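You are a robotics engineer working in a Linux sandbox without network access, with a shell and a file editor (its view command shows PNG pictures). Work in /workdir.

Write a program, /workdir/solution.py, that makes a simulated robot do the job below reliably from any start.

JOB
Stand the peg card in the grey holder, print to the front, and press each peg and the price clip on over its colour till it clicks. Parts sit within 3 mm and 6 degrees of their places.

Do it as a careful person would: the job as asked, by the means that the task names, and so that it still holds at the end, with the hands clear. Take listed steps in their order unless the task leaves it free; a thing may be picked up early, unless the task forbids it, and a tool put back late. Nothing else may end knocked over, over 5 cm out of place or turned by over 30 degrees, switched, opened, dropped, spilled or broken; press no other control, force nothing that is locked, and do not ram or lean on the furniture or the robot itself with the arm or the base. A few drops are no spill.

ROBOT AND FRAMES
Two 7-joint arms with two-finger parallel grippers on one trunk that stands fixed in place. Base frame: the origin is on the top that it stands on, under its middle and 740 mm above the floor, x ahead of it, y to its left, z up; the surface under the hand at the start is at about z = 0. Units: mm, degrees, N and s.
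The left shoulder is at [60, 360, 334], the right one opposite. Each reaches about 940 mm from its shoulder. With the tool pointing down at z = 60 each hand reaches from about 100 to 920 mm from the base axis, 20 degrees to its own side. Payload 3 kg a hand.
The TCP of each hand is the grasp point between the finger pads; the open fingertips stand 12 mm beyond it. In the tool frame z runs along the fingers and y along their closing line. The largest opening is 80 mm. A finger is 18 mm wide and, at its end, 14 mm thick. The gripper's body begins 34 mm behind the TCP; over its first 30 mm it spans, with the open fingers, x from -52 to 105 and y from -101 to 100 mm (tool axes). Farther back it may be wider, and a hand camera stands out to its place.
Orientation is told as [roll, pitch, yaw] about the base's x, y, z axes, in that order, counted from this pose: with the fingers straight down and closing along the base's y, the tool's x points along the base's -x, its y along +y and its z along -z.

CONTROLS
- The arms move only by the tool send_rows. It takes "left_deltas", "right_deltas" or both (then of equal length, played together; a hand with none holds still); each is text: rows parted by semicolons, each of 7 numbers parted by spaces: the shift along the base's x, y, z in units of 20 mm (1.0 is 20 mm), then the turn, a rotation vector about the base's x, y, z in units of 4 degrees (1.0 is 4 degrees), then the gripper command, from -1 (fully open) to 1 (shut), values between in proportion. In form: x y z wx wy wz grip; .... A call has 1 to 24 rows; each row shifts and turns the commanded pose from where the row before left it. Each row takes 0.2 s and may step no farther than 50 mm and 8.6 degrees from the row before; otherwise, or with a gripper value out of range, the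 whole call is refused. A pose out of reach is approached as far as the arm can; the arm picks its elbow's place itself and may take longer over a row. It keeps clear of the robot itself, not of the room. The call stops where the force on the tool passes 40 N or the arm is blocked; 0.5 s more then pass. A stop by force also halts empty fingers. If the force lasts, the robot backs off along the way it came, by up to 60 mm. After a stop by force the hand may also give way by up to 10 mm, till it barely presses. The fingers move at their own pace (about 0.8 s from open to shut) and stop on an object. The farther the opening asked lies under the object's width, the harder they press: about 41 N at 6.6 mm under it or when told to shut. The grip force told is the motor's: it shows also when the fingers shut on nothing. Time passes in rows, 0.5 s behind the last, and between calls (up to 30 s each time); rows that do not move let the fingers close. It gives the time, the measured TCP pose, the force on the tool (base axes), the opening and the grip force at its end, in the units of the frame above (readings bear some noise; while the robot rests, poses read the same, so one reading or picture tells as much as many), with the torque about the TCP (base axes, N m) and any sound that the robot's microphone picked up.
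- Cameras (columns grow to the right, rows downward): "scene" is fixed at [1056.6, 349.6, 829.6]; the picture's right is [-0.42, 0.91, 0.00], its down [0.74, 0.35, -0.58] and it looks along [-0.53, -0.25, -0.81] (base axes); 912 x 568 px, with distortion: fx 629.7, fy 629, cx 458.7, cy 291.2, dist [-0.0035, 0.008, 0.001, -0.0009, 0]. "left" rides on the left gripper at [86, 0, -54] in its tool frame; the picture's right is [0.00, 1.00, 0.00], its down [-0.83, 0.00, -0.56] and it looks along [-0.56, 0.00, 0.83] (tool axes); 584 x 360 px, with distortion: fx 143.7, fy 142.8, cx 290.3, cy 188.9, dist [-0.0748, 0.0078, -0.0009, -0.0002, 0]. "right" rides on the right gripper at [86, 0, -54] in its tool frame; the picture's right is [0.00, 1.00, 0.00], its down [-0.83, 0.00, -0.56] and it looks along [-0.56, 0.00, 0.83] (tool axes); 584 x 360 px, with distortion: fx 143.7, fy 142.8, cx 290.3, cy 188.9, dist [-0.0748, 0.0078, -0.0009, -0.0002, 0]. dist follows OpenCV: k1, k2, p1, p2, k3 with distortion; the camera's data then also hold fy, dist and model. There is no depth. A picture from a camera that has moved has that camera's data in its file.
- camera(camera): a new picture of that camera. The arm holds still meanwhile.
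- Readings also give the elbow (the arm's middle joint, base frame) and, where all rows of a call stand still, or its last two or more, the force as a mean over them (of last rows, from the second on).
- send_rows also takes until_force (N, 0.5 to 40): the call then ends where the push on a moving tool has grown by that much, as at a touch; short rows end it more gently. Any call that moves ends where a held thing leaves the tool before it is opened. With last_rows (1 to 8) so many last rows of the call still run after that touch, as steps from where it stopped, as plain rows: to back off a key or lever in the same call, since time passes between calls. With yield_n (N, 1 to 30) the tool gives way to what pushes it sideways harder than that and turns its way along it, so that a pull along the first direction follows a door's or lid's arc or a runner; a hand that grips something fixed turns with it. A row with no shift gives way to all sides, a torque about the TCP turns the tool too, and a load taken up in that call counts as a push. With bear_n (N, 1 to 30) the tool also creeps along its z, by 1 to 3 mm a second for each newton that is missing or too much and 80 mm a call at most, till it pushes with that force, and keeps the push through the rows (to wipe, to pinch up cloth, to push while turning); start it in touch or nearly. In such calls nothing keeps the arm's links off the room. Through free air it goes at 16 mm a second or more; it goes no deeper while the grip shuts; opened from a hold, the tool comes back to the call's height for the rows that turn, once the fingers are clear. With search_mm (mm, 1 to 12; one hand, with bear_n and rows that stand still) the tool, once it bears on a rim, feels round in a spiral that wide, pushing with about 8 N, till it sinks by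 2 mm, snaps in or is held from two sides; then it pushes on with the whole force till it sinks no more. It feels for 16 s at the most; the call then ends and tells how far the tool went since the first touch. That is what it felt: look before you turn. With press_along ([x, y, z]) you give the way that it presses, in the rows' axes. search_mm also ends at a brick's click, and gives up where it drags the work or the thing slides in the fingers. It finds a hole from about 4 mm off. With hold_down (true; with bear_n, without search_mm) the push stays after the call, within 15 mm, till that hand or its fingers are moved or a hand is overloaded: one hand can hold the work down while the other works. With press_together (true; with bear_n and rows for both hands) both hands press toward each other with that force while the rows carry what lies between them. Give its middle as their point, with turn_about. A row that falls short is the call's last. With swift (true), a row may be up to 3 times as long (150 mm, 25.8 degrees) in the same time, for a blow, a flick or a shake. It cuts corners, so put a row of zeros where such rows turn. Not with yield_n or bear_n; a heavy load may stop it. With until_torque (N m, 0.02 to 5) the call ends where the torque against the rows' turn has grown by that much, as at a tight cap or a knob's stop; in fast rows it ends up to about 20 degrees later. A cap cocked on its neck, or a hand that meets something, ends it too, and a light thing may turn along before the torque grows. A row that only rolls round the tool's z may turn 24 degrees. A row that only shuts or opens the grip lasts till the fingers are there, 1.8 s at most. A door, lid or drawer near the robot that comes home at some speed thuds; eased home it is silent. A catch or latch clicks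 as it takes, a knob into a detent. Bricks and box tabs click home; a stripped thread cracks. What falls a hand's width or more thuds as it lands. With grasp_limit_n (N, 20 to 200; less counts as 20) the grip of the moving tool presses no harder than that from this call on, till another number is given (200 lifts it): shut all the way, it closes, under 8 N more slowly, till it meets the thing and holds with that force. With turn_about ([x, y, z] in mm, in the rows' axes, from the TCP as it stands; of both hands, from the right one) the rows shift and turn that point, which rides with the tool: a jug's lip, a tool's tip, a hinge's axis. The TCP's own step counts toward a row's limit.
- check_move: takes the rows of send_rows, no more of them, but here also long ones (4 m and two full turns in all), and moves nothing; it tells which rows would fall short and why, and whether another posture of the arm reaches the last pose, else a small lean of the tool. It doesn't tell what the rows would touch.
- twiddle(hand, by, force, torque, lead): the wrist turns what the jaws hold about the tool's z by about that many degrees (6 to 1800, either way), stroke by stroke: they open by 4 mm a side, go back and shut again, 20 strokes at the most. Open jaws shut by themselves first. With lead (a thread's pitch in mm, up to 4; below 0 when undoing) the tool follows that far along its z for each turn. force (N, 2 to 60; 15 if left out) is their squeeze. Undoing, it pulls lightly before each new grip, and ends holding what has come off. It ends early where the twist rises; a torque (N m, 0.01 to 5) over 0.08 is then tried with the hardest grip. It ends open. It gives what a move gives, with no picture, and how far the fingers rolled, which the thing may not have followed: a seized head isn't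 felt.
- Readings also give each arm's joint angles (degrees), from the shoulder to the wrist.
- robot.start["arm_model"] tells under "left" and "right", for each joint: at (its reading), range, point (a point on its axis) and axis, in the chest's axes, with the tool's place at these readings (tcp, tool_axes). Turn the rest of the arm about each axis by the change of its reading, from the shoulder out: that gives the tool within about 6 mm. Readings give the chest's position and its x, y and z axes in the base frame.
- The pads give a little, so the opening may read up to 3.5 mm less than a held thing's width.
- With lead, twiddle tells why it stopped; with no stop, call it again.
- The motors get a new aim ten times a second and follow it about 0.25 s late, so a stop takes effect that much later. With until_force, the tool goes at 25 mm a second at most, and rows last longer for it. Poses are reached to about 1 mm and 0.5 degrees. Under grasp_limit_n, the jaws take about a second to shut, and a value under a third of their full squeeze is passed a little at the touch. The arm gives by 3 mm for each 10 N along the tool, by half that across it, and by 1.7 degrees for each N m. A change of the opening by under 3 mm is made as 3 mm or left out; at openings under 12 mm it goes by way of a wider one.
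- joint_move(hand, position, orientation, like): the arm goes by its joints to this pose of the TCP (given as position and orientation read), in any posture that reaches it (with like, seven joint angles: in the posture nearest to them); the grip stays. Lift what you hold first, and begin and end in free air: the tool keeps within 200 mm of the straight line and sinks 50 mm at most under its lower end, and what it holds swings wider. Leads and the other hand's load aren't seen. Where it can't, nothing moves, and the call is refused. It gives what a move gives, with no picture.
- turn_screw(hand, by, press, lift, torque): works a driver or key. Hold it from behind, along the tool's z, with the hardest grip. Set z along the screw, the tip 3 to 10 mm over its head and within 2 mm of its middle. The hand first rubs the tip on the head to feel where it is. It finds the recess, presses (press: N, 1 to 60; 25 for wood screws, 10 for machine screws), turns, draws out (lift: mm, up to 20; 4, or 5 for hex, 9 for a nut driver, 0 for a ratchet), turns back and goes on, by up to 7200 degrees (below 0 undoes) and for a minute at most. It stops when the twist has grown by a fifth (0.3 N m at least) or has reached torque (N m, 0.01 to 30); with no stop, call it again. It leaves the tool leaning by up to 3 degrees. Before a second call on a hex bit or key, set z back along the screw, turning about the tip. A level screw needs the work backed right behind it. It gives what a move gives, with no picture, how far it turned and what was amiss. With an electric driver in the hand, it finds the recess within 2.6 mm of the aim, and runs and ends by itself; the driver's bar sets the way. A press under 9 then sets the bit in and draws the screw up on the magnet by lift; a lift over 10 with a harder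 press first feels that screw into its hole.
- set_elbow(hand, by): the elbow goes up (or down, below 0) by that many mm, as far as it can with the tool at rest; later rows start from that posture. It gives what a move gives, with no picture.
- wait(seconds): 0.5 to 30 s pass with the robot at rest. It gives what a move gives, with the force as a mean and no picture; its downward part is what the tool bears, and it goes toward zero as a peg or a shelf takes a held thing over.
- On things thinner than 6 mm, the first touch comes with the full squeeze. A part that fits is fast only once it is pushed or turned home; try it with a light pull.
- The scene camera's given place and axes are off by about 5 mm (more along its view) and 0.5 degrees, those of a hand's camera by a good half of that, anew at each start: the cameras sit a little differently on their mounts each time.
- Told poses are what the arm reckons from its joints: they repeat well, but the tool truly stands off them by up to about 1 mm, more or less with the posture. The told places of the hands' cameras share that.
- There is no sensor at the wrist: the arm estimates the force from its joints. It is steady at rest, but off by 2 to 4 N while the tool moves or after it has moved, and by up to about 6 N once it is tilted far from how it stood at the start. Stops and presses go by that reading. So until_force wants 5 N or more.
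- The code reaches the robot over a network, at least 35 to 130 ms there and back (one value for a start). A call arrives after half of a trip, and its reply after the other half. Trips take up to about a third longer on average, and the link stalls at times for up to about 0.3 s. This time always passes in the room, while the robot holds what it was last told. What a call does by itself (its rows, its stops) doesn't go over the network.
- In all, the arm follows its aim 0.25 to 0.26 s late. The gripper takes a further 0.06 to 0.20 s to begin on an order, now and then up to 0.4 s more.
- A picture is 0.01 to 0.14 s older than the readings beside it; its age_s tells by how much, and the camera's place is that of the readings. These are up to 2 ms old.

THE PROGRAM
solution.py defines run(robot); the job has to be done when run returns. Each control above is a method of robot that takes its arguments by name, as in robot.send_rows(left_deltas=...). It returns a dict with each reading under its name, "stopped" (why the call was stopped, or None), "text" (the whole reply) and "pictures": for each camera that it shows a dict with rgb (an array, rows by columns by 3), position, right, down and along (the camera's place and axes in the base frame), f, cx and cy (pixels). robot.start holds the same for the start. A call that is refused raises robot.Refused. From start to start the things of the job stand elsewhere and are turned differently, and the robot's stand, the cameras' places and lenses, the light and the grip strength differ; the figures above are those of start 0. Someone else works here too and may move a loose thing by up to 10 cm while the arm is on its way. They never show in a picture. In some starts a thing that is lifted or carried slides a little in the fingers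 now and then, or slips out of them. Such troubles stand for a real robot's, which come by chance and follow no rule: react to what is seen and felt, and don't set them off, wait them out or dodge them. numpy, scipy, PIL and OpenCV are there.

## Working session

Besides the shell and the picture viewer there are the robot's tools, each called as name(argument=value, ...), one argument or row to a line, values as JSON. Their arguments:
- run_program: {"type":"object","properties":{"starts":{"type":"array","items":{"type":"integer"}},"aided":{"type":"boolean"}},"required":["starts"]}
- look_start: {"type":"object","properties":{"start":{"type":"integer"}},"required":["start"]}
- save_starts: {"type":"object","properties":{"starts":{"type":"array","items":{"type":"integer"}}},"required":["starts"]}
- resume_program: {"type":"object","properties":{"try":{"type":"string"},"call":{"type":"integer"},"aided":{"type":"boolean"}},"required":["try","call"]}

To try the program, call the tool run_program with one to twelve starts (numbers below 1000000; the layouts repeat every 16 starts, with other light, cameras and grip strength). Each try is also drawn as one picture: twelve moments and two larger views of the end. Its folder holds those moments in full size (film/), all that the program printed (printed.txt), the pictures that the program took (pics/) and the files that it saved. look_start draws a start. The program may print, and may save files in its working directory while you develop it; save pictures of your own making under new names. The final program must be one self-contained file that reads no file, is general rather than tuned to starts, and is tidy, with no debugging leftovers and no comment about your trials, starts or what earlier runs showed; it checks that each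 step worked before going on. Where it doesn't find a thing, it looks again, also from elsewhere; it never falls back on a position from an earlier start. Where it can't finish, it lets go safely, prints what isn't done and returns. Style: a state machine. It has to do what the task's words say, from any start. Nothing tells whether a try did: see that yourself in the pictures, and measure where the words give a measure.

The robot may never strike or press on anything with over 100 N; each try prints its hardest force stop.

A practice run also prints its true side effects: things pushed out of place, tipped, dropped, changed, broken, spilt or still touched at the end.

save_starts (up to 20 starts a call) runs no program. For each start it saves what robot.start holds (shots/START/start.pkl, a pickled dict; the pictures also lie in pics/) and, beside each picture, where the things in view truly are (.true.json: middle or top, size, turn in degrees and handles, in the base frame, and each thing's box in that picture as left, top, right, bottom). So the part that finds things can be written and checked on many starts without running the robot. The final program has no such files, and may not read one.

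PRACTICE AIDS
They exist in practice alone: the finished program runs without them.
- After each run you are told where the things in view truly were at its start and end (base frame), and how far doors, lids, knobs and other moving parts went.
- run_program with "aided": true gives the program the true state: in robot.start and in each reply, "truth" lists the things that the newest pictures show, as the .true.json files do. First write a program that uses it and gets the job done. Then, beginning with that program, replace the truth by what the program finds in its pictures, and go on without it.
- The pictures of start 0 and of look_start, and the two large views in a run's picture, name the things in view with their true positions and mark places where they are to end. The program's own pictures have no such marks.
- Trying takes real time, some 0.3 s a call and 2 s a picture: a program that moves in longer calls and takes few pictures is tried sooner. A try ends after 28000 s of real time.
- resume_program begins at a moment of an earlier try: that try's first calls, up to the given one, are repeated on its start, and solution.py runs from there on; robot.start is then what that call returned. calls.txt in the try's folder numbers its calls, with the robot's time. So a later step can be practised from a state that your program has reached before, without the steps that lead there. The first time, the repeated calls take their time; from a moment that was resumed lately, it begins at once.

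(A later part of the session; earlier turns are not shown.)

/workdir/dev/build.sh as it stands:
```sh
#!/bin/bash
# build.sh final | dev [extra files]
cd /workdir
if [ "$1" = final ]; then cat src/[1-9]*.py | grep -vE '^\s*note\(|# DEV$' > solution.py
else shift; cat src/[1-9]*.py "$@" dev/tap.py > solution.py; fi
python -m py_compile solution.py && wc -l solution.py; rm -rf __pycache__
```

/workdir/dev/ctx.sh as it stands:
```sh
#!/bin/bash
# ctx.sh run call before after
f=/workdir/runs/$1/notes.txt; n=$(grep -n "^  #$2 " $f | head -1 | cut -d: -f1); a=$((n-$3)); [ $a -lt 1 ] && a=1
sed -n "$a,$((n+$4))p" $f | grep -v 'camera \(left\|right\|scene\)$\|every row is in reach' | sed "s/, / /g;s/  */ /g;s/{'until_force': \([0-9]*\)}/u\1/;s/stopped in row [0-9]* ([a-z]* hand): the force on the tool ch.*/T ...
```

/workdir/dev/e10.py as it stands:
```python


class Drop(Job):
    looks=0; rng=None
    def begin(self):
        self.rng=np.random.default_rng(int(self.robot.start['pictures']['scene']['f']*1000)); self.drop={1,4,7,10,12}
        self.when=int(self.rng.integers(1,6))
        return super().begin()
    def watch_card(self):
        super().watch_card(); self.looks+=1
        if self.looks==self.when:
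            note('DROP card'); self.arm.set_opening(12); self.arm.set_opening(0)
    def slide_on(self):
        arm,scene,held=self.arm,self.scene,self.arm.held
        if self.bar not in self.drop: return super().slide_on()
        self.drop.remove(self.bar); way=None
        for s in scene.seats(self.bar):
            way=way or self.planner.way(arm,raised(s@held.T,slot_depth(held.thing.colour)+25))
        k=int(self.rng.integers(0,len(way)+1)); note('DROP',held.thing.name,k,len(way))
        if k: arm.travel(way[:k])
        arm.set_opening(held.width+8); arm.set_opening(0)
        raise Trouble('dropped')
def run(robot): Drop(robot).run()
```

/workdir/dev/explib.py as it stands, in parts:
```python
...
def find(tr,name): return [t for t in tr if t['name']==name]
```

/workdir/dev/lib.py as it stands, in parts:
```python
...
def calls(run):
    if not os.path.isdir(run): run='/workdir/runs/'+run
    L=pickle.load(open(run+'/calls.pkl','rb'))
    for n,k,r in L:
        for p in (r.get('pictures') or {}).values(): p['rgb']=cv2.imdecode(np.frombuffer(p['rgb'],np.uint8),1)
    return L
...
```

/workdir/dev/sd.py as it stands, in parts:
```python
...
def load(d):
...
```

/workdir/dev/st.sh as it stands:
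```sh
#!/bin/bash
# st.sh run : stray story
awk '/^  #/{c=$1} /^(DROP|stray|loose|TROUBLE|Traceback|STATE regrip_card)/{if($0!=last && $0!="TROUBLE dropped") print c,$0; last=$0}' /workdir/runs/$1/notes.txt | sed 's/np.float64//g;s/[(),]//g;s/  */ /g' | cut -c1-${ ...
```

run_program(
  starts=[1602,3202,57],
)

```text
start 1602: the program ran to its end; ended at 533 s after 489 calls; force stops 0; side effects: none; picture: runs/025_start1602/film.png
truly, at the start (base frame, mm): peg card middle [482.0, -21.0, 65.0], turned 0.0 degrees; red peg middle [339.0, -255.0, 46.0], turned 28.0 degrees; yellow peg middle [181.0, -341.0, 46.0], turned 28.0 degrees; green peg middle [618.0, -201.0, 46.0], turned 5.0 degrees; blue peg middle [547.0, -207.0, 46.0], turned 5.0 degrees; red peg middle [654.0, -197.0, 46.0], turned 5.0 degrees; yellow peg middle [276.0, -289.0, 46.0], turned 28.0 degrees; green peg middle [212.0, -324.0, 46.0], turned 28.0 degrees; blue peg middle [511.0, -211.0, 46.0], turned 5.0 degrees; red peg middle [582.0, -204.0, 46.0], turned 5.0 degrees; yellow peg middle [244.0, -307.0, 46.0], turned 28.0 degrees; green peg middle [690.0, -194.0, 46.0], turned 5.0 degrees; blue peg middle [307.0, -272.0, 46.0], turned 28.0 degrees; price clip middle [706.0, -105.0, 38.0], turned 26.0 degrees; leaflet middle [508.0, 187.0, 133.0], turned 10.0 degrees; card rest middle [482.0, -21.0, 14.0], turned 0.0 degrees
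truly, at the end (base frame, mm): peg card middle [451.0, -100.0, 63.0], turned 0.0 degrees; red peg middle [317.0, -100.0, 109.0], turned 0.0 degrees; yellow peg middle [506.0, -100.0, 109.0], turned 0.0 degrees; green peg middle [528.0, -100.0, 109.0], turned -1.0 degrees; blue peg middle [549.0, -100.0, 109.0], turned 0.0 degrees; red peg middle [402.0, -100.0, 109.0], turned 0.0 degrees; yellow peg middle [422.0, -100.0, 109.0], turned 0.0 degrees; green peg middle [443.0, -100.0, 109.0], turned 1.0 degrees; blue peg middle [380.0, -100.0, 109.0], turned 0.0 degrees; red peg middle [486.0, -100.0, 109.0], turned 180.0 degrees; yellow peg middle [338.0, -100.0, 109.0], turned 0.0 degrees; green peg middle [359.0, -100.0, 109.0], turned 0.0 degrees; blue peg middle [464.0, -100.0, 109.0], turned 0.0 degrees; price clip middle [579.0, -100.0, 117.0], turned 0.0 degrees; leaflet middle [508.0, 187.0, 133.0], turned 10.0 degrees

start 3202: the program ran to its end; ended at 495 s after 451 calls; force stops 0; side effects: none; picture: runs/025_start3202/film.png
truly, at the start (base frame, mm): peg card middle [482.0, -21.0, 65.0], turned 0.0 degrees; red peg middle [339.0, -255.0, 46.0], turned 28.0 degrees; yellow peg middle [181.0, -341.0, 46.0], turned 28.0 degrees; green peg middle [618.0, -201.0, 46.0], turned 5.0 degrees; blue peg middle [547.0, -207.0, 46.0], turned 5.0 degrees; red peg middle [654.0, -197.0, 46.0], turned 5.0 degrees; yellow peg middle [276.0, -289.0, 46.0], turned 28.0 degrees; green peg middle [212.0, -324.0, 46.0], turned 28.0 degrees; blue peg middle [511.0, -211.0, 46.0], turned 5.0 degrees; red peg middle [582.0, -204.0, 46.0], turned 5.0 degrees; yellow peg middle [244.0, -307.0, 46.0], turned 28.0 degrees; green peg middle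 [690.0, -194.0, 46.0], turned 5.0 degrees; blue peg middle [307.0, -272.0, 46.0], turned 28.0 degrees; price clip middle [706.0, -105.0, 38.0], turned 26.0 degrees; leaflet middle [508.0, 187.0, 133.0], turned 10.0 degrees; card rest middle [482.0, -21.0, 14.0], turned 0.0 degrees
truly, at the end (base frame, mm): peg card middle [449.0, -100.0, 63.0], turned 0.0 degrees; red peg middle [315.0, -100.0, 109.0], turned 0.0 degrees; yellow peg middle [503.0, -99.0, 109.0], turned 1.0 degrees; green peg middle [524.0, -99.0, 109.0], turned 0.0 degrees; blue peg middle [461.0, -100.0, 109.0], turned 0.0 degrees; red peg middle [399.0, -100.0, 109.0], turned 0.0 degrees; yellow peg middle [419.0, -100.0, 109.0], turned 0.0 degrees; green peg middle [441.0, -100.0, 109.0], turned 1.0 degrees; blue peg middle [377.0, -100.0, 109.0], turned 0.0 degrees; red peg middle [482.0, -99.0, 109.0], turned -180.0 degrees; yellow peg middle [336.0, -100.0, 109.0], turned 0.0 degrees; green peg middle [357.0, -100.0, 109.0], turned 0.0 degrees; blue peg middle [545.0, -99.0, 109.0], turned -1.0 degrees; price clip middle [577.0, -99.0, 117.0], turned 0.0 degrees; leaflet middle [508.0, 187.0, 133.0], turned 10.0 degrees

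start 57: the program ran to its end; ended at 478 s after 416 calls; force stops 0; side effects: none; picture: runs/025_start57/film.png
truly, at the start (base frame, mm): peg card middle [445.0, 74.0, 65.0], turned 2.0 degrees; red peg middle [330.0, -204.0, 46.0], turned -15.0 degrees; yellow peg middle [156.0, -158.0, 46.0], turned -15.0 degrees; green peg middle [733.0, -148.0, 46.0], turned 12.0 degrees; blue peg middle [662.0, -163.0, 46.0], turned 12.0 degrees; red peg middle [768.0, -141.0, 46.0], turned 12.0 degrees; yellow peg middle [261.0, -185.0, 46.0], turned -15.0 degrees; green peg middle [191.0, -167.0, 46.0], turned -15.0 degrees; blue peg middle [627.0, -171.0, 46.0], turned 12.0 degrees; red peg middle [697.0, -156.0, 46.0], turned 12.0 degrees; yellow peg middle [226.0, -176.0, 46.0], turned -15.0 degrees; green peg middle [803.0, -133.0, 46.0], turned 12.0 degrees; blue peg middle [296.0, -194.0, 46.0], turned -15.0 degrees; price clip middle [704.0, 13.0, 38.0], turned -15.0 degrees; leaflet middle [536.0, 273.0, 133.0], turned -4.0 degrees; card rest middle [445.0, 74.0, 14.0], turned 2.0 degrees
truly, at the end (base frame, mm): peg card middle [401.0, -50.0, 63.0], turned 0.0 degrees; red peg middle [352.0, -50.0, 109.0], turned 0.0 degrees; yellow peg middle [456.0, -50.0, 109.0], turned 0.0 degrees; green peg middle [310.0, -50.0, 109.0], turned 0.0 degrees; blue peg middle [499.0, -49.0, 109.0], turned 0.0 degrees; red peg middle [267.0, -50.0, 109.0], turned 0.0 degrees; yellow peg middle [288.0, -50.0, 109.0], turned -1.0 degrees; green peg middle [477.0, -50.0, 109.0], turned 0.0 degrees; blue peg middle [415.0, -50.0, 109.0], turned 1.0 degrees; red peg middle [436.0, -50.0, 109.0], turned 0.0 degrees; yellow peg middle [372.0, -50.0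, 109.0], turned 0.0 degrees; green peg middle [394.0, -50.0, 109.0], turned 0.0 degrees; blue peg middle [330.0, -50.0, 109.0], turned 0.0 degrees; price clip middle [529.0, -50.0, 117.0], turned 0.0 degrees; leaflet middle [536.0, 273.0, 133.0], turned -4.0 degrees
```

```bash
cd /workdir && cp -r src dev/src_v4 && dev/build.sh dev dev/e10.py
```

```text
1828 solution.py
```

run_program(
  starts=[48,49,51,53,1611,1613],
  aided=true,
)

```text
start 48: the program ran to its end; ended at 1132 s after 866 calls; force stops 0; side effects: none; picture: runs/026_start48/film.png
truly, at the start (base frame, mm): peg card middle [466.0, -31.0, 65.0], turned 173.0 degrees; red peg middle [685.0, 178.0, 46.0], turned -168.0 degrees; yellow peg middle [861.0, 215.0, 46.0], turned -168.0 degrees; green peg middle [203.0, 229.0, 46.0], turned 172.0 degrees; blue peg middle [274.0, 219.0, 46.0], turned 172.0 degrees; red peg middle [167.0, 234.0, 46.0], turned 172.0 degrees; yellow peg middle [756.0, 193.0, 46.0], turned -168.0 degrees; green peg middle [826.0, 208.0, 46.0], turned -168.0 degrees; blue peg middle [310.0, 214.0, 46.0], turned 172.0 degrees; red peg middle [239.0, 224.0, 46.0], turned 172.0 degrees; yellow peg middle [791.0, 200.0, 46.0], turned -168.0 degrees; green peg middle [132.0, 239.0, 46.0], turned 172.0 degrees; blue peg middle [720.0, 185.0, 46.0], turned -168.0 degrees; price clip middle [312.0, 114.0, 38.0], turned -174.0 degrees; leaflet middle [474.0, -225.0, 133.0], turned 169.0 degrees; card rest middle [466.0, -31.0, 14.0], turned 173.0 degrees
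truly, at the end (base frame, mm): peg card middle [499.0, 50.0, 63.0], turned -180.0 degrees; red peg middle [549.0, 50.0, 109.0], turned 179.0 degrees; yellow peg middle [445.0, 50.0, 109.0], turned 180.0 degrees; green peg middle [507.0, 50.0, 109.0], turned 179.0 degrees; blue peg middle [487.0, 50.0, 109.0], turned -180.0 degrees; red peg middle [465.0, 50.0, 109.0], turned 0.0 degrees; yellow peg middle [529.0, 50.0, 109.0], turned -1.0 degrees; green peg middle [591.0, 50.0, 109.0], turned 180.0 degrees; blue peg middle [569.0, 50.0, 110.0], turned -180.0 degrees; red peg middle [633.0, 50.0, 109.0], turned 180.0 degrees; yellow peg middle [611.0, 50.0, 109.0], turned -180.0 degrees; green peg middle [423.0, 50.0, 109.0], turned -180.0 degrees; blue peg middle [402.0, 50.0, 109.0], turned -180.0 degrees; price clip middle [371.0, 50.0, 117.0], turned -180.0 degrees; leaflet middle [474.0, -225.0, 133.0], turned 169.0 degrees
slide_on: dropped
slide_on: dropped
slide_on: dropped
slide_on: dropped
slide_on: dropped

start 49: the program ran to its end; ended at 1225 s after 934 calls; force stops 0; side effects: none; picture: runs/026_start49/film.png
truly, at the start (base frame, mm): peg card middle [526.0, 59.0, 65.0], turned 5.0 degrees; red peg middle [288.0, -172.0, 46.0], turned 5.0 degrees; yellow peg middle [109.0, -187.0, 46.0], turned 5.0 degrees; green peg middle [732.0, -201.0, 46.0], turned -26.0 degrees; blue peg middle [667.0, -169.0, 46.0], turned -26.0 degrees; red peg middle [764.0, -217.0, 46.0], turned -26.0 degrees; yellow peg middle [216.0, -178.0, 46.0], turned 5.0 degrees; green peg middle [145.0, -184.0, 46.0], turned 5.0 degrees; blue peg middle [635.0, -153.0, 46.0], turned -26.0 degrees; red peg middle [700.0, -185.0, 46.0], turned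 -26.0 degrees; yellow peg middle [181.0, -181.0, 46.0], turned 5.0 degrees; green peg middle [796.0, -233.0, 46.0], turned -26.0 degrees; blue peg middle [252.0, -175.0, 46.0], turned 5.0 degrees; price clip middle [826.0, 38.0, 38.0], turned 4.0 degrees; leaflet middle [575.0, 235.0, 133.0], turned -7.0 degrees; card rest middle [526.0, 59.0, 14.0], turned 5.0 degrees
truly, at the end (base frame, mm): peg card middle [501.0, -50.0, 63.0], turned 0.0 degrees; red peg middle [368.0, -49.0, 109.0], turned 0.0 degrees; yellow peg middle [556.0, -49.0, 109.0], turned 0.0 degrees; green peg middle [410.0, -49.0, 109.0], turned 0.0 degrees; blue peg middle [431.0, -49.0, 109.0], turned 0.0 degrees; red peg middle [452.0, -49.0, 109.0], turned 0.0 degrees; yellow peg middle [389.0, -49.0, 109.0], turned 180.0 degrees; green peg middle [577.0, -49.0, 109.0], turned 0.0 degrees; blue peg middle [599.0, -49.0, 109.0], turned 0.0 degrees; red peg middle [536.0, -49.0, 109.0], turned 0.0 degrees; yellow peg middle [473.0, -49.0, 109.0], turned 0.0 degrees; green peg middle [494.0, -49.0, 109.0], turned 0.0 degrees; blue peg middle [514.0, -50.0, 109.0], turned 0.0 degrees; price clip middle [874.0, 66.0, 12.0], turned -83.0 degrees; leaflet middle [575.0, 235.0, 133.0], turned -7.0 degrees
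slide_on: dropped
slide_on: dropped
slide_on: dropped
slide_on: dropped
slide_on: dropped
examine: no orange part is in sight
examine: no orange part is in sight
pick_up: the price clip is out of reach
examine: no orange part is in sight
Not done: no blue part sits clicked and straight over bar 8.
Not done: no orange part sits clicked and straight over bar 13.

start 51: the program ran to its end; ended at 1400 s after 959 calls; force stops 0; side effects: none; picture: runs/026_start51/film.png
truly, at the start (base frame, mm): peg card middle [466.0, -2.0, 65.0], turned 10.0 degrees; red peg middle [481.0, -215.0, 46.0], turned -9.0 degrees; yellow peg middle [303.0, -187.0, 46.0], turned -9.0 degrees; green peg middle [774.0, -193.0, 46.0], turned 5.0 degrees; blue peg middle [702.0, -199.0, 46.0], turned 5.0 degrees; red peg middle [810.0, -189.0, 46.0], turned 5.0 degrees; yellow peg middle [410.0, -204.0, 46.0], turned -9.0 degrees; green peg middle [338.0, -192.0, 46.0], turned -9.0 degrees; blue peg middle [666.0, -203.0, 46.0], turned 5.0 degrees; red peg middle [738.0, -196.0, 46.0], turned 5.0 degrees; yellow peg middle [374.0, -198.0, 46.0], turned -9.0 degrees; green peg middle [845.0, -186.0, 46.0], turned 5.0 degrees; blue peg middle [445.0, -209.0, 46.0], turned -9.0 degrees; price clip middle [812.0, -4.0, 38.0], turned 32.0 degrees; peg rail middle [392.0, -201.0, 15.0], turned -9.0 degrees; leaflet middle [517.0, 275.0, 133.0], turned 20.0 degrees
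truly, at the end (base frame, mm): peg card middle [550.0, -100.0, 63.0], turned 0.0 degrees; red peg middle [583.0, -100.0, 109.0], turned 0.0 degrees; yellow peg middle [437.0, -100.0, 109.0], turned 0.0 degrees; green peg middle [542.0, -100.0, 109.0], turned 0.0 degrees; blue peg middle [647.0, -100.0, 109.0], turned 0.0 degrees; red peg middle [415.0, -100.0, 109.0], turned 0.0 degrees; yellow peg middle [605.0, -100.0, 109.0], turned 0.0 degrees; green peg middle [457.0, -100.0, 109.0], turned 0.0 degrees; blue peg middle [563.0, -100.0, 109.0], turned 0.0 degrees; red peg middle [500.0, -100.0, 109.0], turned -1.0 degrees; yellow peg middle [520.0, -100.0, 109.0], turned 180.0 degrees; green peg middle [625.0, -100.0, 109.0], turned -1.0 degrees; blue peg middle [478.0, -100.0, 109.0], turned 0.0 degrees; price clip middle [678.0, -100.0, 117.0], turned 0.0 degrees; leaflet middle [517.0, 275.0, 133.0], turned 20.0 degrees
slide_on: dropped
slide_on: dropped
slide_on: dropped
pick_up: the fingers do not get down to the blue peg
take_part: the fingers do not get down to the blue peg
slide_on: dropped
slide_on: dropped

start 53: the program ran to its end; ended at 457 s after 447 calls; force stops 0; side effects: none; picture: runs/026_start53/film.png
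truly, at the start (base frame, mm): peg card middle [577.0, 29.0, 65.0], turned 6.0 degrees; red peg middle [382.0, -250.0, 46.0], turned -12.0 degrees; yellow peg middle [206.0, -211.0, 46.0], turned -12.0 degrees; green peg middle [712.0, -263.0, 46.0], turned -21.0 degrees; blue peg middle [645.0, -237.0, 46.0], turned -21.0 degrees; red peg middle [746.0, -276.0, 46.0], turned -21.0 degrees; yellow peg middle [311.0, -234.0, 46.0], turned -12.0 degrees; green peg middle [241.0, -219.0, 46.0], turned -12.0 degrees; blue peg middle [612.0, -224.0, 46.0], turned -21.0 degrees; red peg middle [679.0, -250.0, 46.0], turned -21.0 degrees; yellow peg middle [276.0, -227.0, 46.0], turned -12.0 degrees; green peg middle [780.0, -289.0, 46.0], turned -21.0 degrees; blue peg middle [346.0, -242.0, 46.0], turned -12.0 degrees; price clip middle [732.0, -129.0, 38.0], turned -28.0 degrees; leaflet middle [536.0, 201.0, 133.0], turned 2.0 degrees; card rest middle [577.0, 29.0, 14.0], turned 6.0 degrees
truly, at the end (base frame, mm): peg card middle [501.0, -50.0, 63.0], turned 0.0 degrees; green peg middle [712.0, -263.0, 46.0], turned -21.0 degrees; blue peg middle [645.0, -237.0, 46.0], turned -21.0 degrees; red peg middle [746.0, -276.0, 46.0], turned -21.0 degrees; yellow peg middle [550.0, -264.0, 6.0], turned 20.0 degrees; blue peg middle [612.0, -224.0, 46.0], turned -21.0 degrees; red peg middle [367.0, -50.0, 109.0], turned 0.0 degrees; green peg middle [780.0, -289.0, 46.0], turned -21.0 degrees; price clip middle [732.0, -129.0, 38.0], turned -28.0 degrees; peg rail middle [696.0, -256.0, 15.0], turned -21.0 degrees; peg rail middle [293.0, -231.0, 15.0], turned -13.0 degrees; clip rail middle [732.0, -129.0, 15.0], turned -28.0 degrees; card rest middle [577.0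, 29.0, 14.0], turned 6.0 degrees; leaflet middle [536.0, 201.0, 133.0], turned 2.0 degrees
slide_on: dropped
examine: the right hand has no free way
recover: the right hand has no free way
recover: the right hand has no free way
recover: the right hand has no free way
recover: the right hand has no free way
recover: the right hand has no free way
recover: the right hand has no free way
recover: the right hand has no free way
recover: the right hand has no free way
recover: the right hand has no free way
recover: the right hand has no free way
recover: the right hand has no free way
Not done: no yellow part sits clicked and straight over bar 2.
Not done: no green part sits clicked and straight over bar 3.
Not done: no blue part sits clicked and straight over bar 4.
Not done: no red part sits clicked and straight over bar 5.
Not done: no yellow part sits clicked and straight over bar 6.
Not done: no green part sits clicked and straight over bar 7.
Not done: no blue part sits clicked and straight over bar 8.
Not done: no red part sits clicked and straight over bar 9.
Not done: no yellow part sits clicked and straight over bar 10.
Not done: no green part sits clicked and straight over bar 11.
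Not done: no blue part sits clicked and straight over bar 12.
Not done: no orange part sits clicked and straight over bar 13.

start 1611: the program ran to its end; ended at 463 s after 454 calls; force stops 1, the hardest at 48 N; side effects: none; picture: runs/026_start1611/film.png
truly, at the start (base frame, mm): peg card middle [531.0, 68.0, 65.0], turned -18.0 degrees; red peg middle [429.0, -166.0, 46.0], turned -17.0 degrees; yellow peg middle [257.0, -114.0, 46.0], turned -17.0 degrees; green peg middle [709.0, -179.0, 46.0], turned -9.0 degrees; blue peg middle [638.0, -168.0, 46.0], turned -9.0 degrees; red peg middle [744.0, -184.0, 46.0], turned -9.0 degrees; yellow peg middle [360.0, -145.0, 46.0], turned -17.0 degrees; green peg middle [291.0, -125.0, 46.0], turned -17.0 degrees; blue peg middle [602.0, -163.0, 46.0], turned -9.0 degrees; red peg middle [673.0, -173.0, 46.0], turned -9.0 degrees; yellow peg middle [326.0, -135.0, 46.0], turned -17.0 degrees; green peg middle [780.0, -189.0, 46.0], turned -9.0 degrees; blue peg middle [395.0, -156.0, 46.0], turned -17.0 degrees; price clip middle [742.0, -48.0, 38.0], turned 18.0 degrees; leaflet middle [615.0, 289.0, 133.0], turned -2.0 degrees; card rest middle [531.0, 68.0, 14.0], turned -18.0 degrees
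truly, at the end (base frame, mm): peg card middle [499.0, -50.0, 63.0], turned 0.0 degrees; red peg middle [366.0, -50.0, 109.0], turned 1.0 degrees; yellow peg middle [386.0, -50.0, 109.0], turned 0.0 degrees; green peg middle [408.0, -50.0, 109.0], turned 1.0 degrees; blue peg middle [638.0, -168.0, 46.0], turned -9.0 degrees; red peg middle [400.0, -298.0, 6.0], turned 82.0 degrees; yellow peg middle [360.0, -145.0, 46.0], turned -17.0 degrees; green peg middle [292.0, -124.0, 46.0], turned -17.0 degrees; blue peg middle [429.0, -50.0, 109.0], turned 0.0 degrees; red peg middle [471.0, -50.0, 109.0], turned 0.0 degrees; yellow peg middle [326.0, -135.0, 46.0], turned -17.0 degrees; green peg middle [780.0, -189.0, 46.0], turned -9.0 degrees; blue peg middle [395.0, -156.0, 46.0], turned -17.0 degrees; price clip middle [742.0, -48.0, 38.0], turned 18.0 degrees; peg rail middle [343.0, -140.0, 15.0], turned -17.0 degrees; peg rail middle [691.0, -176.0, 15.0], turned -9.0 degrees
slide_on: dropped
slide_on: dropped
examine: no red part is in sight
slide_on: the red peg does not slide on
slide_on: the red peg is not seen in the hand
slide_on: the red peg is not seen in the hand
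slide_on: the red peg is not seen in the hand
examine: the right hand has no free way
recover: the right hand has no free way
recover: the right hand has no free way
recover: the right hand has no free way
recover: the right hand has no free way
recover: the right hand has no free way
recover: the right hand has no free way
Not done: no red part sits clicked and straight over bar 5.
Not done: no yellow part sits clicked and straight over bar 6.
Not done: no green part sits clicked and straight over bar 7.
Not done: no blue part sits clicked and straight over bar 8.
Not done: no red part sits clicked and straight over bar 9.
Not done: no yellow part sits clicked and straight over bar 10.
Not done: no green part sits clicked and straight over bar 11.
Not done: no blue part sits clicked and straight over bar 12.
Not done: no orange part sits clicked and straight over bar 13.

start 1613: the program ran to its end; ended at 1224 s after 906 calls; force stops 0; side effects: none; picture: runs/026_start1613/film.png
truly, at the start (base frame, mm): peg card middle [496.0, 49.0, 65.0], turned -4.0 degrees; red peg middle [459.0, -199.0, 46.0], turned 36.0 degrees; yellow peg middle [313.0, -304.0, 46.0], turned 36.0 degrees; green peg middle [813.0, -163.0, 46.0], turned 27.0 degrees; blue peg middle [748.0, -195.0, 46.0], turned 27.0 degrees; red peg middle [845.0, -146.0, 46.0], turned 27.0 degrees; yellow peg middle [401.0, -241.0, 46.0], turned 36.0 degrees; green peg middle [342.0, -283.0, 46.0], turned 36.0 degrees; blue peg middle [716.0, -211.0, 46.0], turned 27.0 degrees; red peg middle [780.0, -179.0, 46.0], turned 27.0 degrees; yellow peg middle [372.0, -262.0, 46.0], turned 36.0 degrees; green peg middle [877.0, -130.0, 46.0], turned 27.0 degrees; blue peg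 middle [430.0, -220.0, 46.0], turned 36.0 degrees; price clip middle [767.0, 30.0, 38.0], turned -15.0 degrees; peg rail middle [386.0, -252.0, 15.0], turned 36.0 degrees; leaflet middle [531.0, 279.0, 133.0], turned -19.0 degrees
truly, at the end (base frame, mm): peg card middle [551.0, -50.0, 63.0], turned 0.0 degrees; red peg middle [417.0, -50.0, 109.0], turned 0.0 degrees; yellow peg middle [522.0, -50.0, 109.0], turned 0.0 degrees; green peg middle [543.0, -50.0, 109.0], turned 0.0 degrees; blue peg middle [479.0, -50.0, 109.0], turned 0.0 degrees; red peg middle [585.0, -50.0, 109.0], turned 0.0 degrees; yellow peg middle [607.0, -50.0, 109.0], turned 0.0 degrees; green peg middle [459.0, -50.0, 109.0], turned 0.0 degrees; blue peg middle [565.0, -50.0, 109.0], turned 0.0 degrees; red peg middle [501.0, -50.0, 109.0], turned -1.0 degrees; yellow peg middle [438.0, -50.0, 109.0], turned 0.0 degrees; green peg middle [628.0, -50.0, 109.0], turned 0.0 degrees; blue peg middle [648.0, -50.0, 109.0], turned 0.0 degrees; price clip middle [679.0, -50.0, 117.0], turned 0.0 degrees; leaflet middle [531.0, 279.0, 133.0], turned -19.0 degrees
slide_on: dropped
slide_on: dropped
slide_on: dropped
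slide_on: dropped
slide_on: dropped
Not done: no red part sits clicked and straight over bar 5.
```

```bash
cd /workdir; for r in 53 1611; do echo == $r; dev/st.sh 026_start$r 140 | head -24; grep -B9 -A7 -m1 "no free way" runs/026_start$r/notes.txt | cut -c1-190; done
```

```text
== 53
#40 DROP card
#44 STATE regrip_card None
#107 DROP yellow peg 8 12
#157 stray yellow [0.95] [ 397.41 -121.41 9.1 ] [-0.2 0.98 -0.01] [-0.85 -0.16 0.51]
#160 loose [ -4.74 2.78 33.88 -15.19 -91.16 -32.59] 510.9970650221907
#179 stray yellow [0.96] [ 445.13 -269.25 8.54] [-0.99 0.11 -0.04] [-0.12 -0.99 0.11]
#185 loose [ -12.55 1.42 54.95 -0. -112.5 -0. ] 244.77587583146524
#204 stray yellow [0.99] [ 445.21 -188.58 6.81] [-1. 0.01 -0.01] [-0.01 -1. -0.02]
#206 loose [ -9.46 -0.15 55.41 -135.33 0. 118.68] 218.7533188590864
#226 stray yellow [1.0] [ 496.77 -280.09 7.23] [-1. 0.01 -0.02] [-0.02 -1. 0.05]
#229 loose [-11.92 0.64 55.29 0. -67.5 -0. ] 199.28665486575068
#248 stray yellow [0.96] [ 497.11 -186.32 7.15] [-1. -0.02 -0.01] [ 0.02 -1. 0.01]
#250 loose [-10.59 0.11 55.38 0. -67.5 -0. ] 196.4076950771646
#269 stray yellow [0.91] [ 545.83 -280.04 6.58] [-1. -0.01 -0. ] [ 0.01 -1. 0.08]
#272 loose [-12.89 1.03 55.49 0. -67.5 0. ] 201.01988292351234
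#291 stray yellow [0.94] [ 496.74 -187.38 6.84] [-1. -0.03 -0.01] [ 0.03 -1. 0.01]
#294 loose [ -10.82 0.1 55.39 -100. 0. 149.66] 196.83781112853922
#353 TROUBLE the right hand has no free way
  #345 check right hand would fall short: row 3, 4, 5, 6, 7, 8, 9, 10, 11, 12, 13, 14, 15, 16, 17, 18, 19, 20, 21, 22 (row 3: joint 5, 6 at its end (1 is
  #346 check right hand would fall short: row 3, 4, 5, 6, 7, 8, 9, 10, 11, 12, 13, 14, 15, 16, 17, 18, 19, 20, 21 (row 3: joint 5, 6 at its end (1 is at 
  #347 check right hand would fall short: row 3, 4, 5, 6, 7, 8, 9, 10, 11, 12, 13, 14, 15, 16, 17, 18, 19, 20, 21 (row 3: joint 5, 6 at its end (1 is at 
  #348 check right hand would fall short: row 3, 4, 6, 7, 8, 9, 10, 11, 12, 13, 14, 15, 16, 17, 18, 19, 20, 21 (row 3: joint 5, 6 at its end (1 is at the
  #349 check right hand would fall short: row 3, 4, 5, 6, 7, 8, 9, 10, 11, 12, 13, 14, 15, 16, 17, 18, 19, 20, 21 (row 3: joint 5, 6 at its end (1 is at 
  #350 check right hand would fall short: row 3, 4, 6, 7, 8, 9, 10, 11, 12, 13, 14, 15, 16, 17, 18, 19, 20 (row 3: joint 5, 6 at its end (1 is at the sho
  #351 check right hand would fall short: row 3, 4, 5, 6, 7, 8, 9, 10, 11, 12, 13, 14, 15, 16, 17, 18, 19, 20 (row 3: joint 5, 6 at its end (1 is at the 
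  #352 check right hand would fall short: row 3, 4, 5, 6, 7, 8, 9, 10, 11, 12, 13, 14, 15, 16, 17, 18, 19, 20, 21, 22 (row 3: joint 5, 6 at its end (1 is
  #353 check right hand would fall short: row 3, 4, 5, 6, 7, 8, 9, 10, 11, 12, 13, 14, 15, 16, 17, 18, 19, 20, 21, 22 (row 3: joint 5, 6 at its end (1 is
TROUBLE the right hand has no free way
STATE recover 1
  #354 camera scene
  #355 t442 r [531.9, -253.2, 98.4] [0.0, -22.5, -29.9] F [2.8, -1.9, 1.3] w 31.9 0.1   
  #356 check right hand would fall short: row 4, 5, 6, 7, 8, 9 (row 4: joint 5, 6 at its end (1 is at the shoulder); short by 22.0 mm and 1.0 degrees; an
  #357 check right hand would fall short: row 4, 5, 6, 7, 8, 9, 10 (row 4: joint 5, 6 at its end (1 is at the shoulder); short by 21.0 mm and 0.0 degrees
  #358 check right hand would fall short: row 4, 5, 6, 7, 8, 9, 10 (row 4: joint 5, 6 at its end (1 is at the shoulder); short by 22.0 mm and 1.0 degrees
  #359 check right hand would fall short: row 4, 5, 6, 7, 8, 9, 10 (row 4: joint 5, 6 at its end (1 is at the shoulder); short by 21.0 mm and 0.0 degrees
== 1611
#36 DROP card
#123 DROP yellow peg 5 11
#227 DROP red peg 14 14
#268 TROUBLE no red part is in sight
#299 TROUBLE the red peg does not slide on
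#310 TROUBLE the red peg is not seen in the hand
#339 stray red [0.92] [ 557.93 -286.83 7.31] [-1. 0.05 0. ] [-0.05 -0.99 0.13]
#341 loose [ -12.78 1.66 55.54 -109.58 0. 142.8 ] 206.2815753630862
#400 TROUBLE the right hand has no free way
  #392 check right hand would fall short: row 4, 7, 9, 10, 11, 12, 13, 14, 15, 16, 18, 20, 23 (row 4: joint 7 at its end (1 is at the shoulder); short by
  #393 check right hand would fall short: row 3, 6, 7, 8, 9, 10, 11, 12, 13, 14, 15, 16, 17, 18, 19, 20 (row 3: joint 7 at its end (1 is at the shoulder)
  #394 check right hand would fall short: row 4, 7, 8, 9, 10, 11, 12, 13, 14, 15, 16, 17, 18, 19, 20, 21 (row 4: joint 7 at its end (1 is at the shoulder
  #395 check right hand would fall short: row 3, 6, 7, 8, 9, 10, 11, 12, 13, 14, 15, 16, 17, 18, 19, 20, 21 (row 3: joint 7 at its end (1 is at the shoul
  #396 check right hand would fall short: row 4, 7, 9, 10, 11, 12, 13, 14, 15, 16, 17, 18, 19, 20, 21, 22 (row 4: joint 7 at its end (1 is at the shoulde
  #397 check right hand would fall short: row 3, 6, 7, 8, 9, 10, 11, 12, 13, 14, 15, 16, 17, 18, 19, 20 (row 3: joint 7 at its end (1 is at the shoulder)
  #398 check right hand would fall short: row 4, 7, 8, 9, 10, 11, 12, 13, 14, 15, 16, 17, 18, 19, 20 (row 4: joint 7 at its end (1 is at the shoulder); s
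  #399 check right hand would fall short: row 3, 6, 7, 8, 9, 10, 11, 12, 13, 14, 15, 16, 17, 18, 19, 20, 21, 22 (row 3: joint 7 at its end (1 is at the s
  #400 check right hand would fall short: row 4, 7, 9, 10, 11, 12, 13, 14, 15, 16, 17, 18, 19, 20, 21, 22, 23 (row 4: joint 7 at its end (1 is at the sho
TROUBLE the right hand has no free way
STATE recover 4
  #401 camera scene
  #402 t449 r [382.7, -310.0, 105.0] [0.0, -15.1, 29.9] F [3.1, 1.1, -0.4] w 31.9 0.1   
  #403 check right hand would fall short: row 4, 5, 6, 7, 8, 9, 10 (row 4: joint 6, 7 at its end (1 is at the shoulder); short by 6.0 mm and 0.0 degrees;
  #404 check right hand would fall short: row 4, 5, 6, 7, 8, 9 (row 4: joint 6, 7 at its end (1 is at the shoulder); short by 30.0 mm and 0.0 degrees; an
  #405 check right hand would fall short: row 4, 5, 6, 7, 8, 9, 10 (row 4: joint 6, 7 at its end (1 is at the shoulder); short by 6.0 mm and 0.0 degrees;
  #406 check right hand would fall short: row 4, 5, 6, 7, 8, 9, 10 (row 4: joint 6, 7 at its end (1 is at the shoulder); short by 30.0 mm and 0.0 degrees
```

```bash
cd /workdir && for r in 49 1613 51; do echo == $r; dev/st.sh 026_start$r 120 ; done
```

```text
== 49
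#33 DROP card
#37 STATE regrip_card None
#112 DROP yellow peg 6 11
#162 stray yellow [1.0] [249.89 -63.45 9.1 ] [-0.61 0.79 -0.01] [-0.01 -0.02 -1. ]
#165 loose [ -0.12 -8.61 55.41 29.36 -29.36 86.48] 72.40927951772971
#190 stray yellow [0.94] [ 480.46 -280.16 34.13] [ 0.01 -0.01 1. ] [-0.06 -1. -0.01]
#272 DROP red peg 16 17
#322 stray red [0.96] [451.92 -49.44 133.64] [-0. 0.02 1. ] [ 0. 1. -0.02]
#416 DROP blue peg 13 13
#466 stray blue [0.96] [514.36 -49.88 109.89] [ 0.01 -0. 1. ] [ 0.08 1. -0. ]
#580 DROP green peg 6 17
#633 stray green [0.99] [ 259.03 -119.36 34.28] [ 0. -0. 1.] [-0.06 1. 0. ]
#696 DROP price clip 3 13
#747 stray orange [0.74] [875.15 66.11 16.61] [ 0.89 0.08 -0.44] [0.43 0.1 0.9 ]
#747 TROUBLE no orange part is in sight
#793 stray orange [0.74] [874.72 65.99 16.7 ] [ 0.9 0.09 -0.44] [0.43 0.09 0.9 ]
#793 TROUBLE no orange part is in sight
#839 stray orange [0.76] [875.48 65.94 16.2 ] [ 0.89 0.09 -0.44] [0.43 0.08 0.9 ]
#849 stray orange [0.74] [875.95 66.25 15.89] [ 0.89 0.09 -0.44] [0.43 0.11 0.89]
#849 TROUBLE no orange part is in sight
== 1613
#35 DROP card
#39 STATE regrip_card None
#127 DROP yellow peg 8 15
#178 stray yellow [0.99] [ 440.64 -303.12 9.08] [-0.04 -1. 0. ] [0.03 0. 1. ]
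#180 loose [ -0.25 8.65 55.52 -29.36 -29.36 -86.48] 72.26442771290483
#200 stray yellow [0.98] [ 579.94 -280.02 35.35] [-0. -0. -1.] [ 0.06 -1. 0. ]
#203 loose [ -0. 0.01 52.23 -95.85 -95.85 -47.27] 251.5121148068384
#224 stray yellow [0.99] [ 545.1 -184.39 8.89] [-1. 0.02 0. ] [-0. 0.01 -1. ]
#226 loose [ 0.05 -8.4 55.5 52.44 -52.44 78.48] 191.78909155946184
#245 stray yellow [0.99] [ 595.84 -279.67 8.78] [-1. -0.01 -0. ] [ 0. -0.02 -1. ]
#251 loose [ -0.23 -9.37 55.49 46.72 46.72 -80.93] 88.76915850130835
#272 stray yellow [0.99] [ 600.89 -203.41 8.43] [-0.86 -0.51 0. ] [-0.01 0.01 -1. ]
#274 loose [ 0.09 -9.22 55.53 46.72 46.72 -80.93] 88.37753698488386
#296 stray yellow [0.98] [ 630.17 -280.14 34.04] [-0. 0. 1.] [-0.04 1. -0. ]
#380 DROP red peg 14 15
#430 stray red [0.97] [499.46 -49.83 109.64] [0.04 0.01 1. ] [-0.01 1. -0.01]
#532 DROP blue peg 13 13
#582 stray blue [0.96] [565.06 -48.91 134.29] [-0. -0. 1.] [0.06 1. 0. ]
#666 DROP green peg 5 14
#751 DROP price clip 3 10
== 51
#42 DROP card
#46 STATE regrip_card None
#111 DROP yellow peg 0 11
#216 DROP red peg 0 14
#321 DROP blue peg 26 30
#372 stray blue [0.99] [ 538.21 -131.33 7.75] [-1. -0.03 -0.01] [ 0.03 -1. 0.04]
#375 loose [ -9.4 6.36 33.99 54.23 -89.74 -91.22] 558.2593656662468
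#394 stray blue [0.97] [ 546.67 -279.84 6.97] [-1. 0. -0.01] [-0. -1. 0.01]
#396 loose [ -8.51 0.12 55.38 -127.28 0. 127.28] 207.42251049955672
#415 stray blue [0.97] [ 347.36 -279.78 6.39] [-1. -0.01 -0.01] [ 0.01 -1. 0.03]
#420 loose [ -10.56 0.36 55.41 -118.68 0. 135.33] 206.3798129859273
#441 stray blue [0.92] [ 596.55 -280.76 6.78] [-1. -0. -0.] [ 0. -0.99 0.17]
#443 loose [ -12.7 2.19 55.45 -127.28 0. 127.28] 219.04079193952467
#465 stray blue [0.96] [ 346.05 -282.35 6.52] [-1. -0.02 -0.01] [ 0.02 -1. 0.05]
#469 loose [ -9.92 0.51 55.4 -127.28 0. 127.28] 210.87054895534496
#490 stray blue [0.92] [ 596.31 -280.9 6.89] [-1. -0.02 -0.01] [ 0.02 -0.98 0.2 ]
#492 loose [ -7.55 1.56 33.9 64.5 -77.68 -78.33] 515.4169760272109
#511 stray blue [0.97] [ 346.54 -280.48 6.19] [-1. 0.01 -0.01] [-0.01 -1. 0.04]
#517 loose [ -10.88 0.46 55.39 -135.33 0. 118.68] 221.71979552667588
#535 stray blue [0.91] [ 596.79 -280.69 7.09] [-1. -0.02 -0. ] [ 0.02 -0.98 0.21]
#537 loose [ -7.34 1.6 33.92 -74.83 -60.24 60.04] 515.0231087206386
#557 stray blue [0.99] [ 346. -281.69 6.47] [-1. 0.01 -0.01] [-0.01 -1. 0.05]
#562 loose [ -9.96 0.53 55.41 -0. -90. -0. ] 210.96228827957128
#564 TROUBLE the fingers do not get down to the blue peg
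#721 DROP green peg 4 13
#779 DROP price clip 9 11
#829 stray orange [0.92] [ 677.48 -100.45 119.15] [-0. -0. 1.] [0. 1. 0.]
#857 stray blue [0.98] [ 345.83 -281.65 6.48] [-1. 0.02 -0.01] [-0.02 -1. 0.05]
#862 loose [-10.96 0.58 55.34 -0. -97.5 -0. ] 221.9000369166353
#881 stray blue [0.95] [ 546.65 -280.3 7.16] [-1. -0.03 -0.02] [ 0.03 -1. -0.02]
#883 loose [ -10.95 -0.19 55.29 -100. 0. 149.66] 197.27565316375396
#901 stray blue [0.95] [ 646.31 -280.7 6.66] [-1. 0.01 -0.01] [-0.01 -1. 0.04]
#903 loose [-12.18 0.5 55.43 -90. 0. 155.88] 94.51908493808689
#922 stray blue [0.97] [ 378.44 -280.29 34.27] [0.01 0.01 1. ] [ 0.11 -0.99 0.01]
```

```bash
cd /workdir && python - <<'E'
import pickle,numpy as np
np.set_printoptions(suppress=True,precision=0,linewidth=200)
for run,a,b in (('026_start53',286,306),('026_start1611',336,353)):
    L=pickle.load(open('runs/%s/calls.pkl'%run,'rb')); print(run)
    for i in range(a,b):
        n,k,r=L[i]
        if n=='check_move': print(i,r['text'][:30],r['text'][r['text'].find('('):][:230] if '(' in r['text'] else '')
        elif n!='camera': print(i,np.array(r['right_position']),np.array(r['right_orientation']),np.array(r['right_joint angles']),np.array(r['right_elbow']))
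print(L[403][2]['text'])
E
dev/ctx.sh 026_start1611 227 3 12 150; grep -n "^spots" runs/026_start1611/notes.txt; grep -n "force" runs/026_start1611/notes.txt | grep -v "until_force': [0-9]}  $" | cut -c1-220
```

```text
026_start53
286 every row is in reach 
287 [ 503. -207.   96.] [  0.   0. 109.] [ 16.  13.   3. 143.  -2.  24. -89.] [ 205. -315.  623.]
289 every row is in reach 
290 [ 515. -181.   97.] [  -0.   -0. -161.] [   3.   16.   17.  139.  -10.   26. -171.] [ 222. -327.  616.]
292 every row is in reach 
293 [ 482. -186.   97.] [ -0. -18.  42.] [ 11.  13.  19. 150.  58.  -1. -71.] [ 200. -305.  624.]
294 [ 474. -188.   50.] [ -0. -23.   1.] [ 14.  28.  24. 148.  60. -27. -29.] [ 263. -276.  576.]
295 [ 475. -188.   42.] [ -1. -23.   2.] [ 14.  30.  24. 147.  59. -28. -29.] [ 269. -275.  570.]
296 [ 475. -188.   17.] [ -0. -23.   1.] [ 17.  34.  19. 147.  48. -30. -19.] [ 284. -265.  552.]
297 [ 475. -188.   17.] [ -0. -23.   2.] [ 17.  34.  19. 147.  48. -30. -19.] [ 284. -265.  552.]
298 [ 475. -187.   64.] [ -0. -23.   2.] [ 24.  24.  14. 149.  59. -22. -26.] [ 236. -261.  591.]
299 every row is in reach 
300 [ 533. -253.   52.] [  0. -22. -30.] [ 26.  34.   4. 123. 115. -24. -61.] [ 278. -248.  550.]
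301 [ 533. -253.   17.] [  0. -22. -30.] [ 34.  39.  -4. 124. 109. -18. -51.] [ 281. -218.  529.]
302 [ 533. -253.   16.] [  0. -22. -30.] [ 34.  39.  -4. 124. 109. -18. -50.] [ 280. -216.  528.]
303 [ 532. -253.   48.] [  0. -22. -30.] [ 26.  35.   4. 124. 113. -23. -58.] [ 279. -245.  548.]
304 right hand would fall short: r (row 8: joint 6, 7 at its end (1 is at the shoulder); short by 2.0 mm and 7.0 degrees; another posture of the arm reaches the last pose)
305 right hand would fall short: r (row 9: joint 6, 7 at its end (1 is at the shoulder); short by 3.0 mm and 12.0 degrees; another posture of the arm reaches the last pose)
026_start1611
337 every row is in reach 
338 [ 512. -286.  123.] [-0. -0. 20.] [-62.  22.  66. 144. -39.  33.  17.] [ 197. -455.  615.]
340 every row is in reach 
341 [ 536. -287.   52.] [ -7. -15.  -1.] [-33.  28.  36. 138. -84.  23.  79.] [ 261. -435.  581.]
342 [ 537. -286.   44.] [ -7. -15.  -1.] [-33.  30.  35. 137. -86.  23.  80.] [ 267. -436.  575.]
343 [ 536. -285.   21.] [ -8. -14.  -1.] [-30.  34.  33. 135. -90.  24.  84.] [ 283. -439.  559.]
344 [ 536. -286.   21.] [ -8. -14.  -1.] [-30.  34.  33. 135. -90.  24.  84.] [ 283. -439.  559.]
345 [ 536. -285.   67.] [ -8. -14.  -1.] [-34.  25.  37. 139. -78.  23.  75.] [ 249. -427.  592.]
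346 every row is in reach 
347 [ 383. -310.   53.] [  0. -15.  30.] [ -52.   21.   39.  154. -126.    3.   80.] [ 209. -465.  605.]
348 [ 383. -310.   22.] [ -0. -15.  30.] [ -54.   30.   40.  152. -131.   10.   81.] [ 229. -500.  576.]
349 [ 383. -310.   22.] [  0. -15.  30.] [ -54.   30.   40.  152. -131.   10.   81.] [ 229. -500.  576.]
350 [ 383. -310.   54.] [  0. -15.  30.] [ -53.   21.   40.  155. -125.    3.   79.] [ 207. -465.  606.]
351 right hand would fall short: r (row 2: joint 7 at its end (1 is at the shoulder); short by 8.0 mm and 0.0 degrees; another posture of the arm reaches the last pose)
352 right hand would fall short: r (row 2: joint 7 at its end (1 is at the shoulder); short by 52.0 mm and 0.0 degrees; another posture of the arm reaches the last pose)
right hand would fall short: row 4, 5, 6, 7, 8, 9, 10 (row 4: joint 6, 7 at its end (1 is at the shoulder); short by 6.0 mm and 0.0 degrees; another posture of the arm reaches the last pose)
 #225 t267 r [673.6 -172.9 71.3] [-0.1 0.0 -8.9] F [1.7 0.4 1.6] w 16.0 31.5 
 #226 t268 r [673.9 -173.5 103.8] [-0.1 0.1 -8.9] F [0.5 1.4 -2.0] w 16.0 30.8 
STATE slide_on 4
DROP red peg 14 14
 #228 t272 r [451.4 -50.2 197.4] [0.0 0.1 0.1] F [2.0 0.9 -0.3] w 16.3 31.0 
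 #229 t273 r [451.3 -50.1 197.2] [0.0 0.1 0.2] F [1.9 0.6 -0.1] w 24.2 0.1 
 #230 t274 r [451.3 -50.1 197.2] [0.0 0.1 0.2] F [1.8 0.6 -0.3] w 0.0 22.4 
TROUBLE dropped
STATE recover 4
 #232 t275 r [451.3 -50.1 197.1] [0.0 0.1 0.2] F [1.8 0.9 -0.4] w 32.0 0.2 
 #233 t276 r [451.3 -50.1 197.2] [0.0 0.1 0.2] F [1.9 0.8 -0.3] w 32.0 0.2 
 #234 t278 r [451.7 -50.2 247.1] [0.0 0.1 0.2] F [1.5 0.8 -1.3] w 32.0 0.1 
 #236 t280 r [461.1 -157.3 420.5] [0.2 -0.2 5.2] F [2.1 2.1 -1.2] w 32.0 0.1 
371:spots red []
412:  #299 t368 r [453.1, -46.0, 190.6] [0.1, 0.4, 179.9] F [1.9, 0.7, 7.6] w 16.7 31.0 {'until_force': 7} pop stopped in row 2 (right hand): the force on the tool passed its limit at 48 N (the readings are from after th
486:  #348 t436 r [382.7, -309.8, 21.7] [-0.1, -15.1, 29.9] F [1.8, 1.5, 0.3] w 15.8 31.1 {'until_force': 6}  stopped in row 12 (right hand): the force on the tool changed by as much as was asked; the commanded pose now 
```

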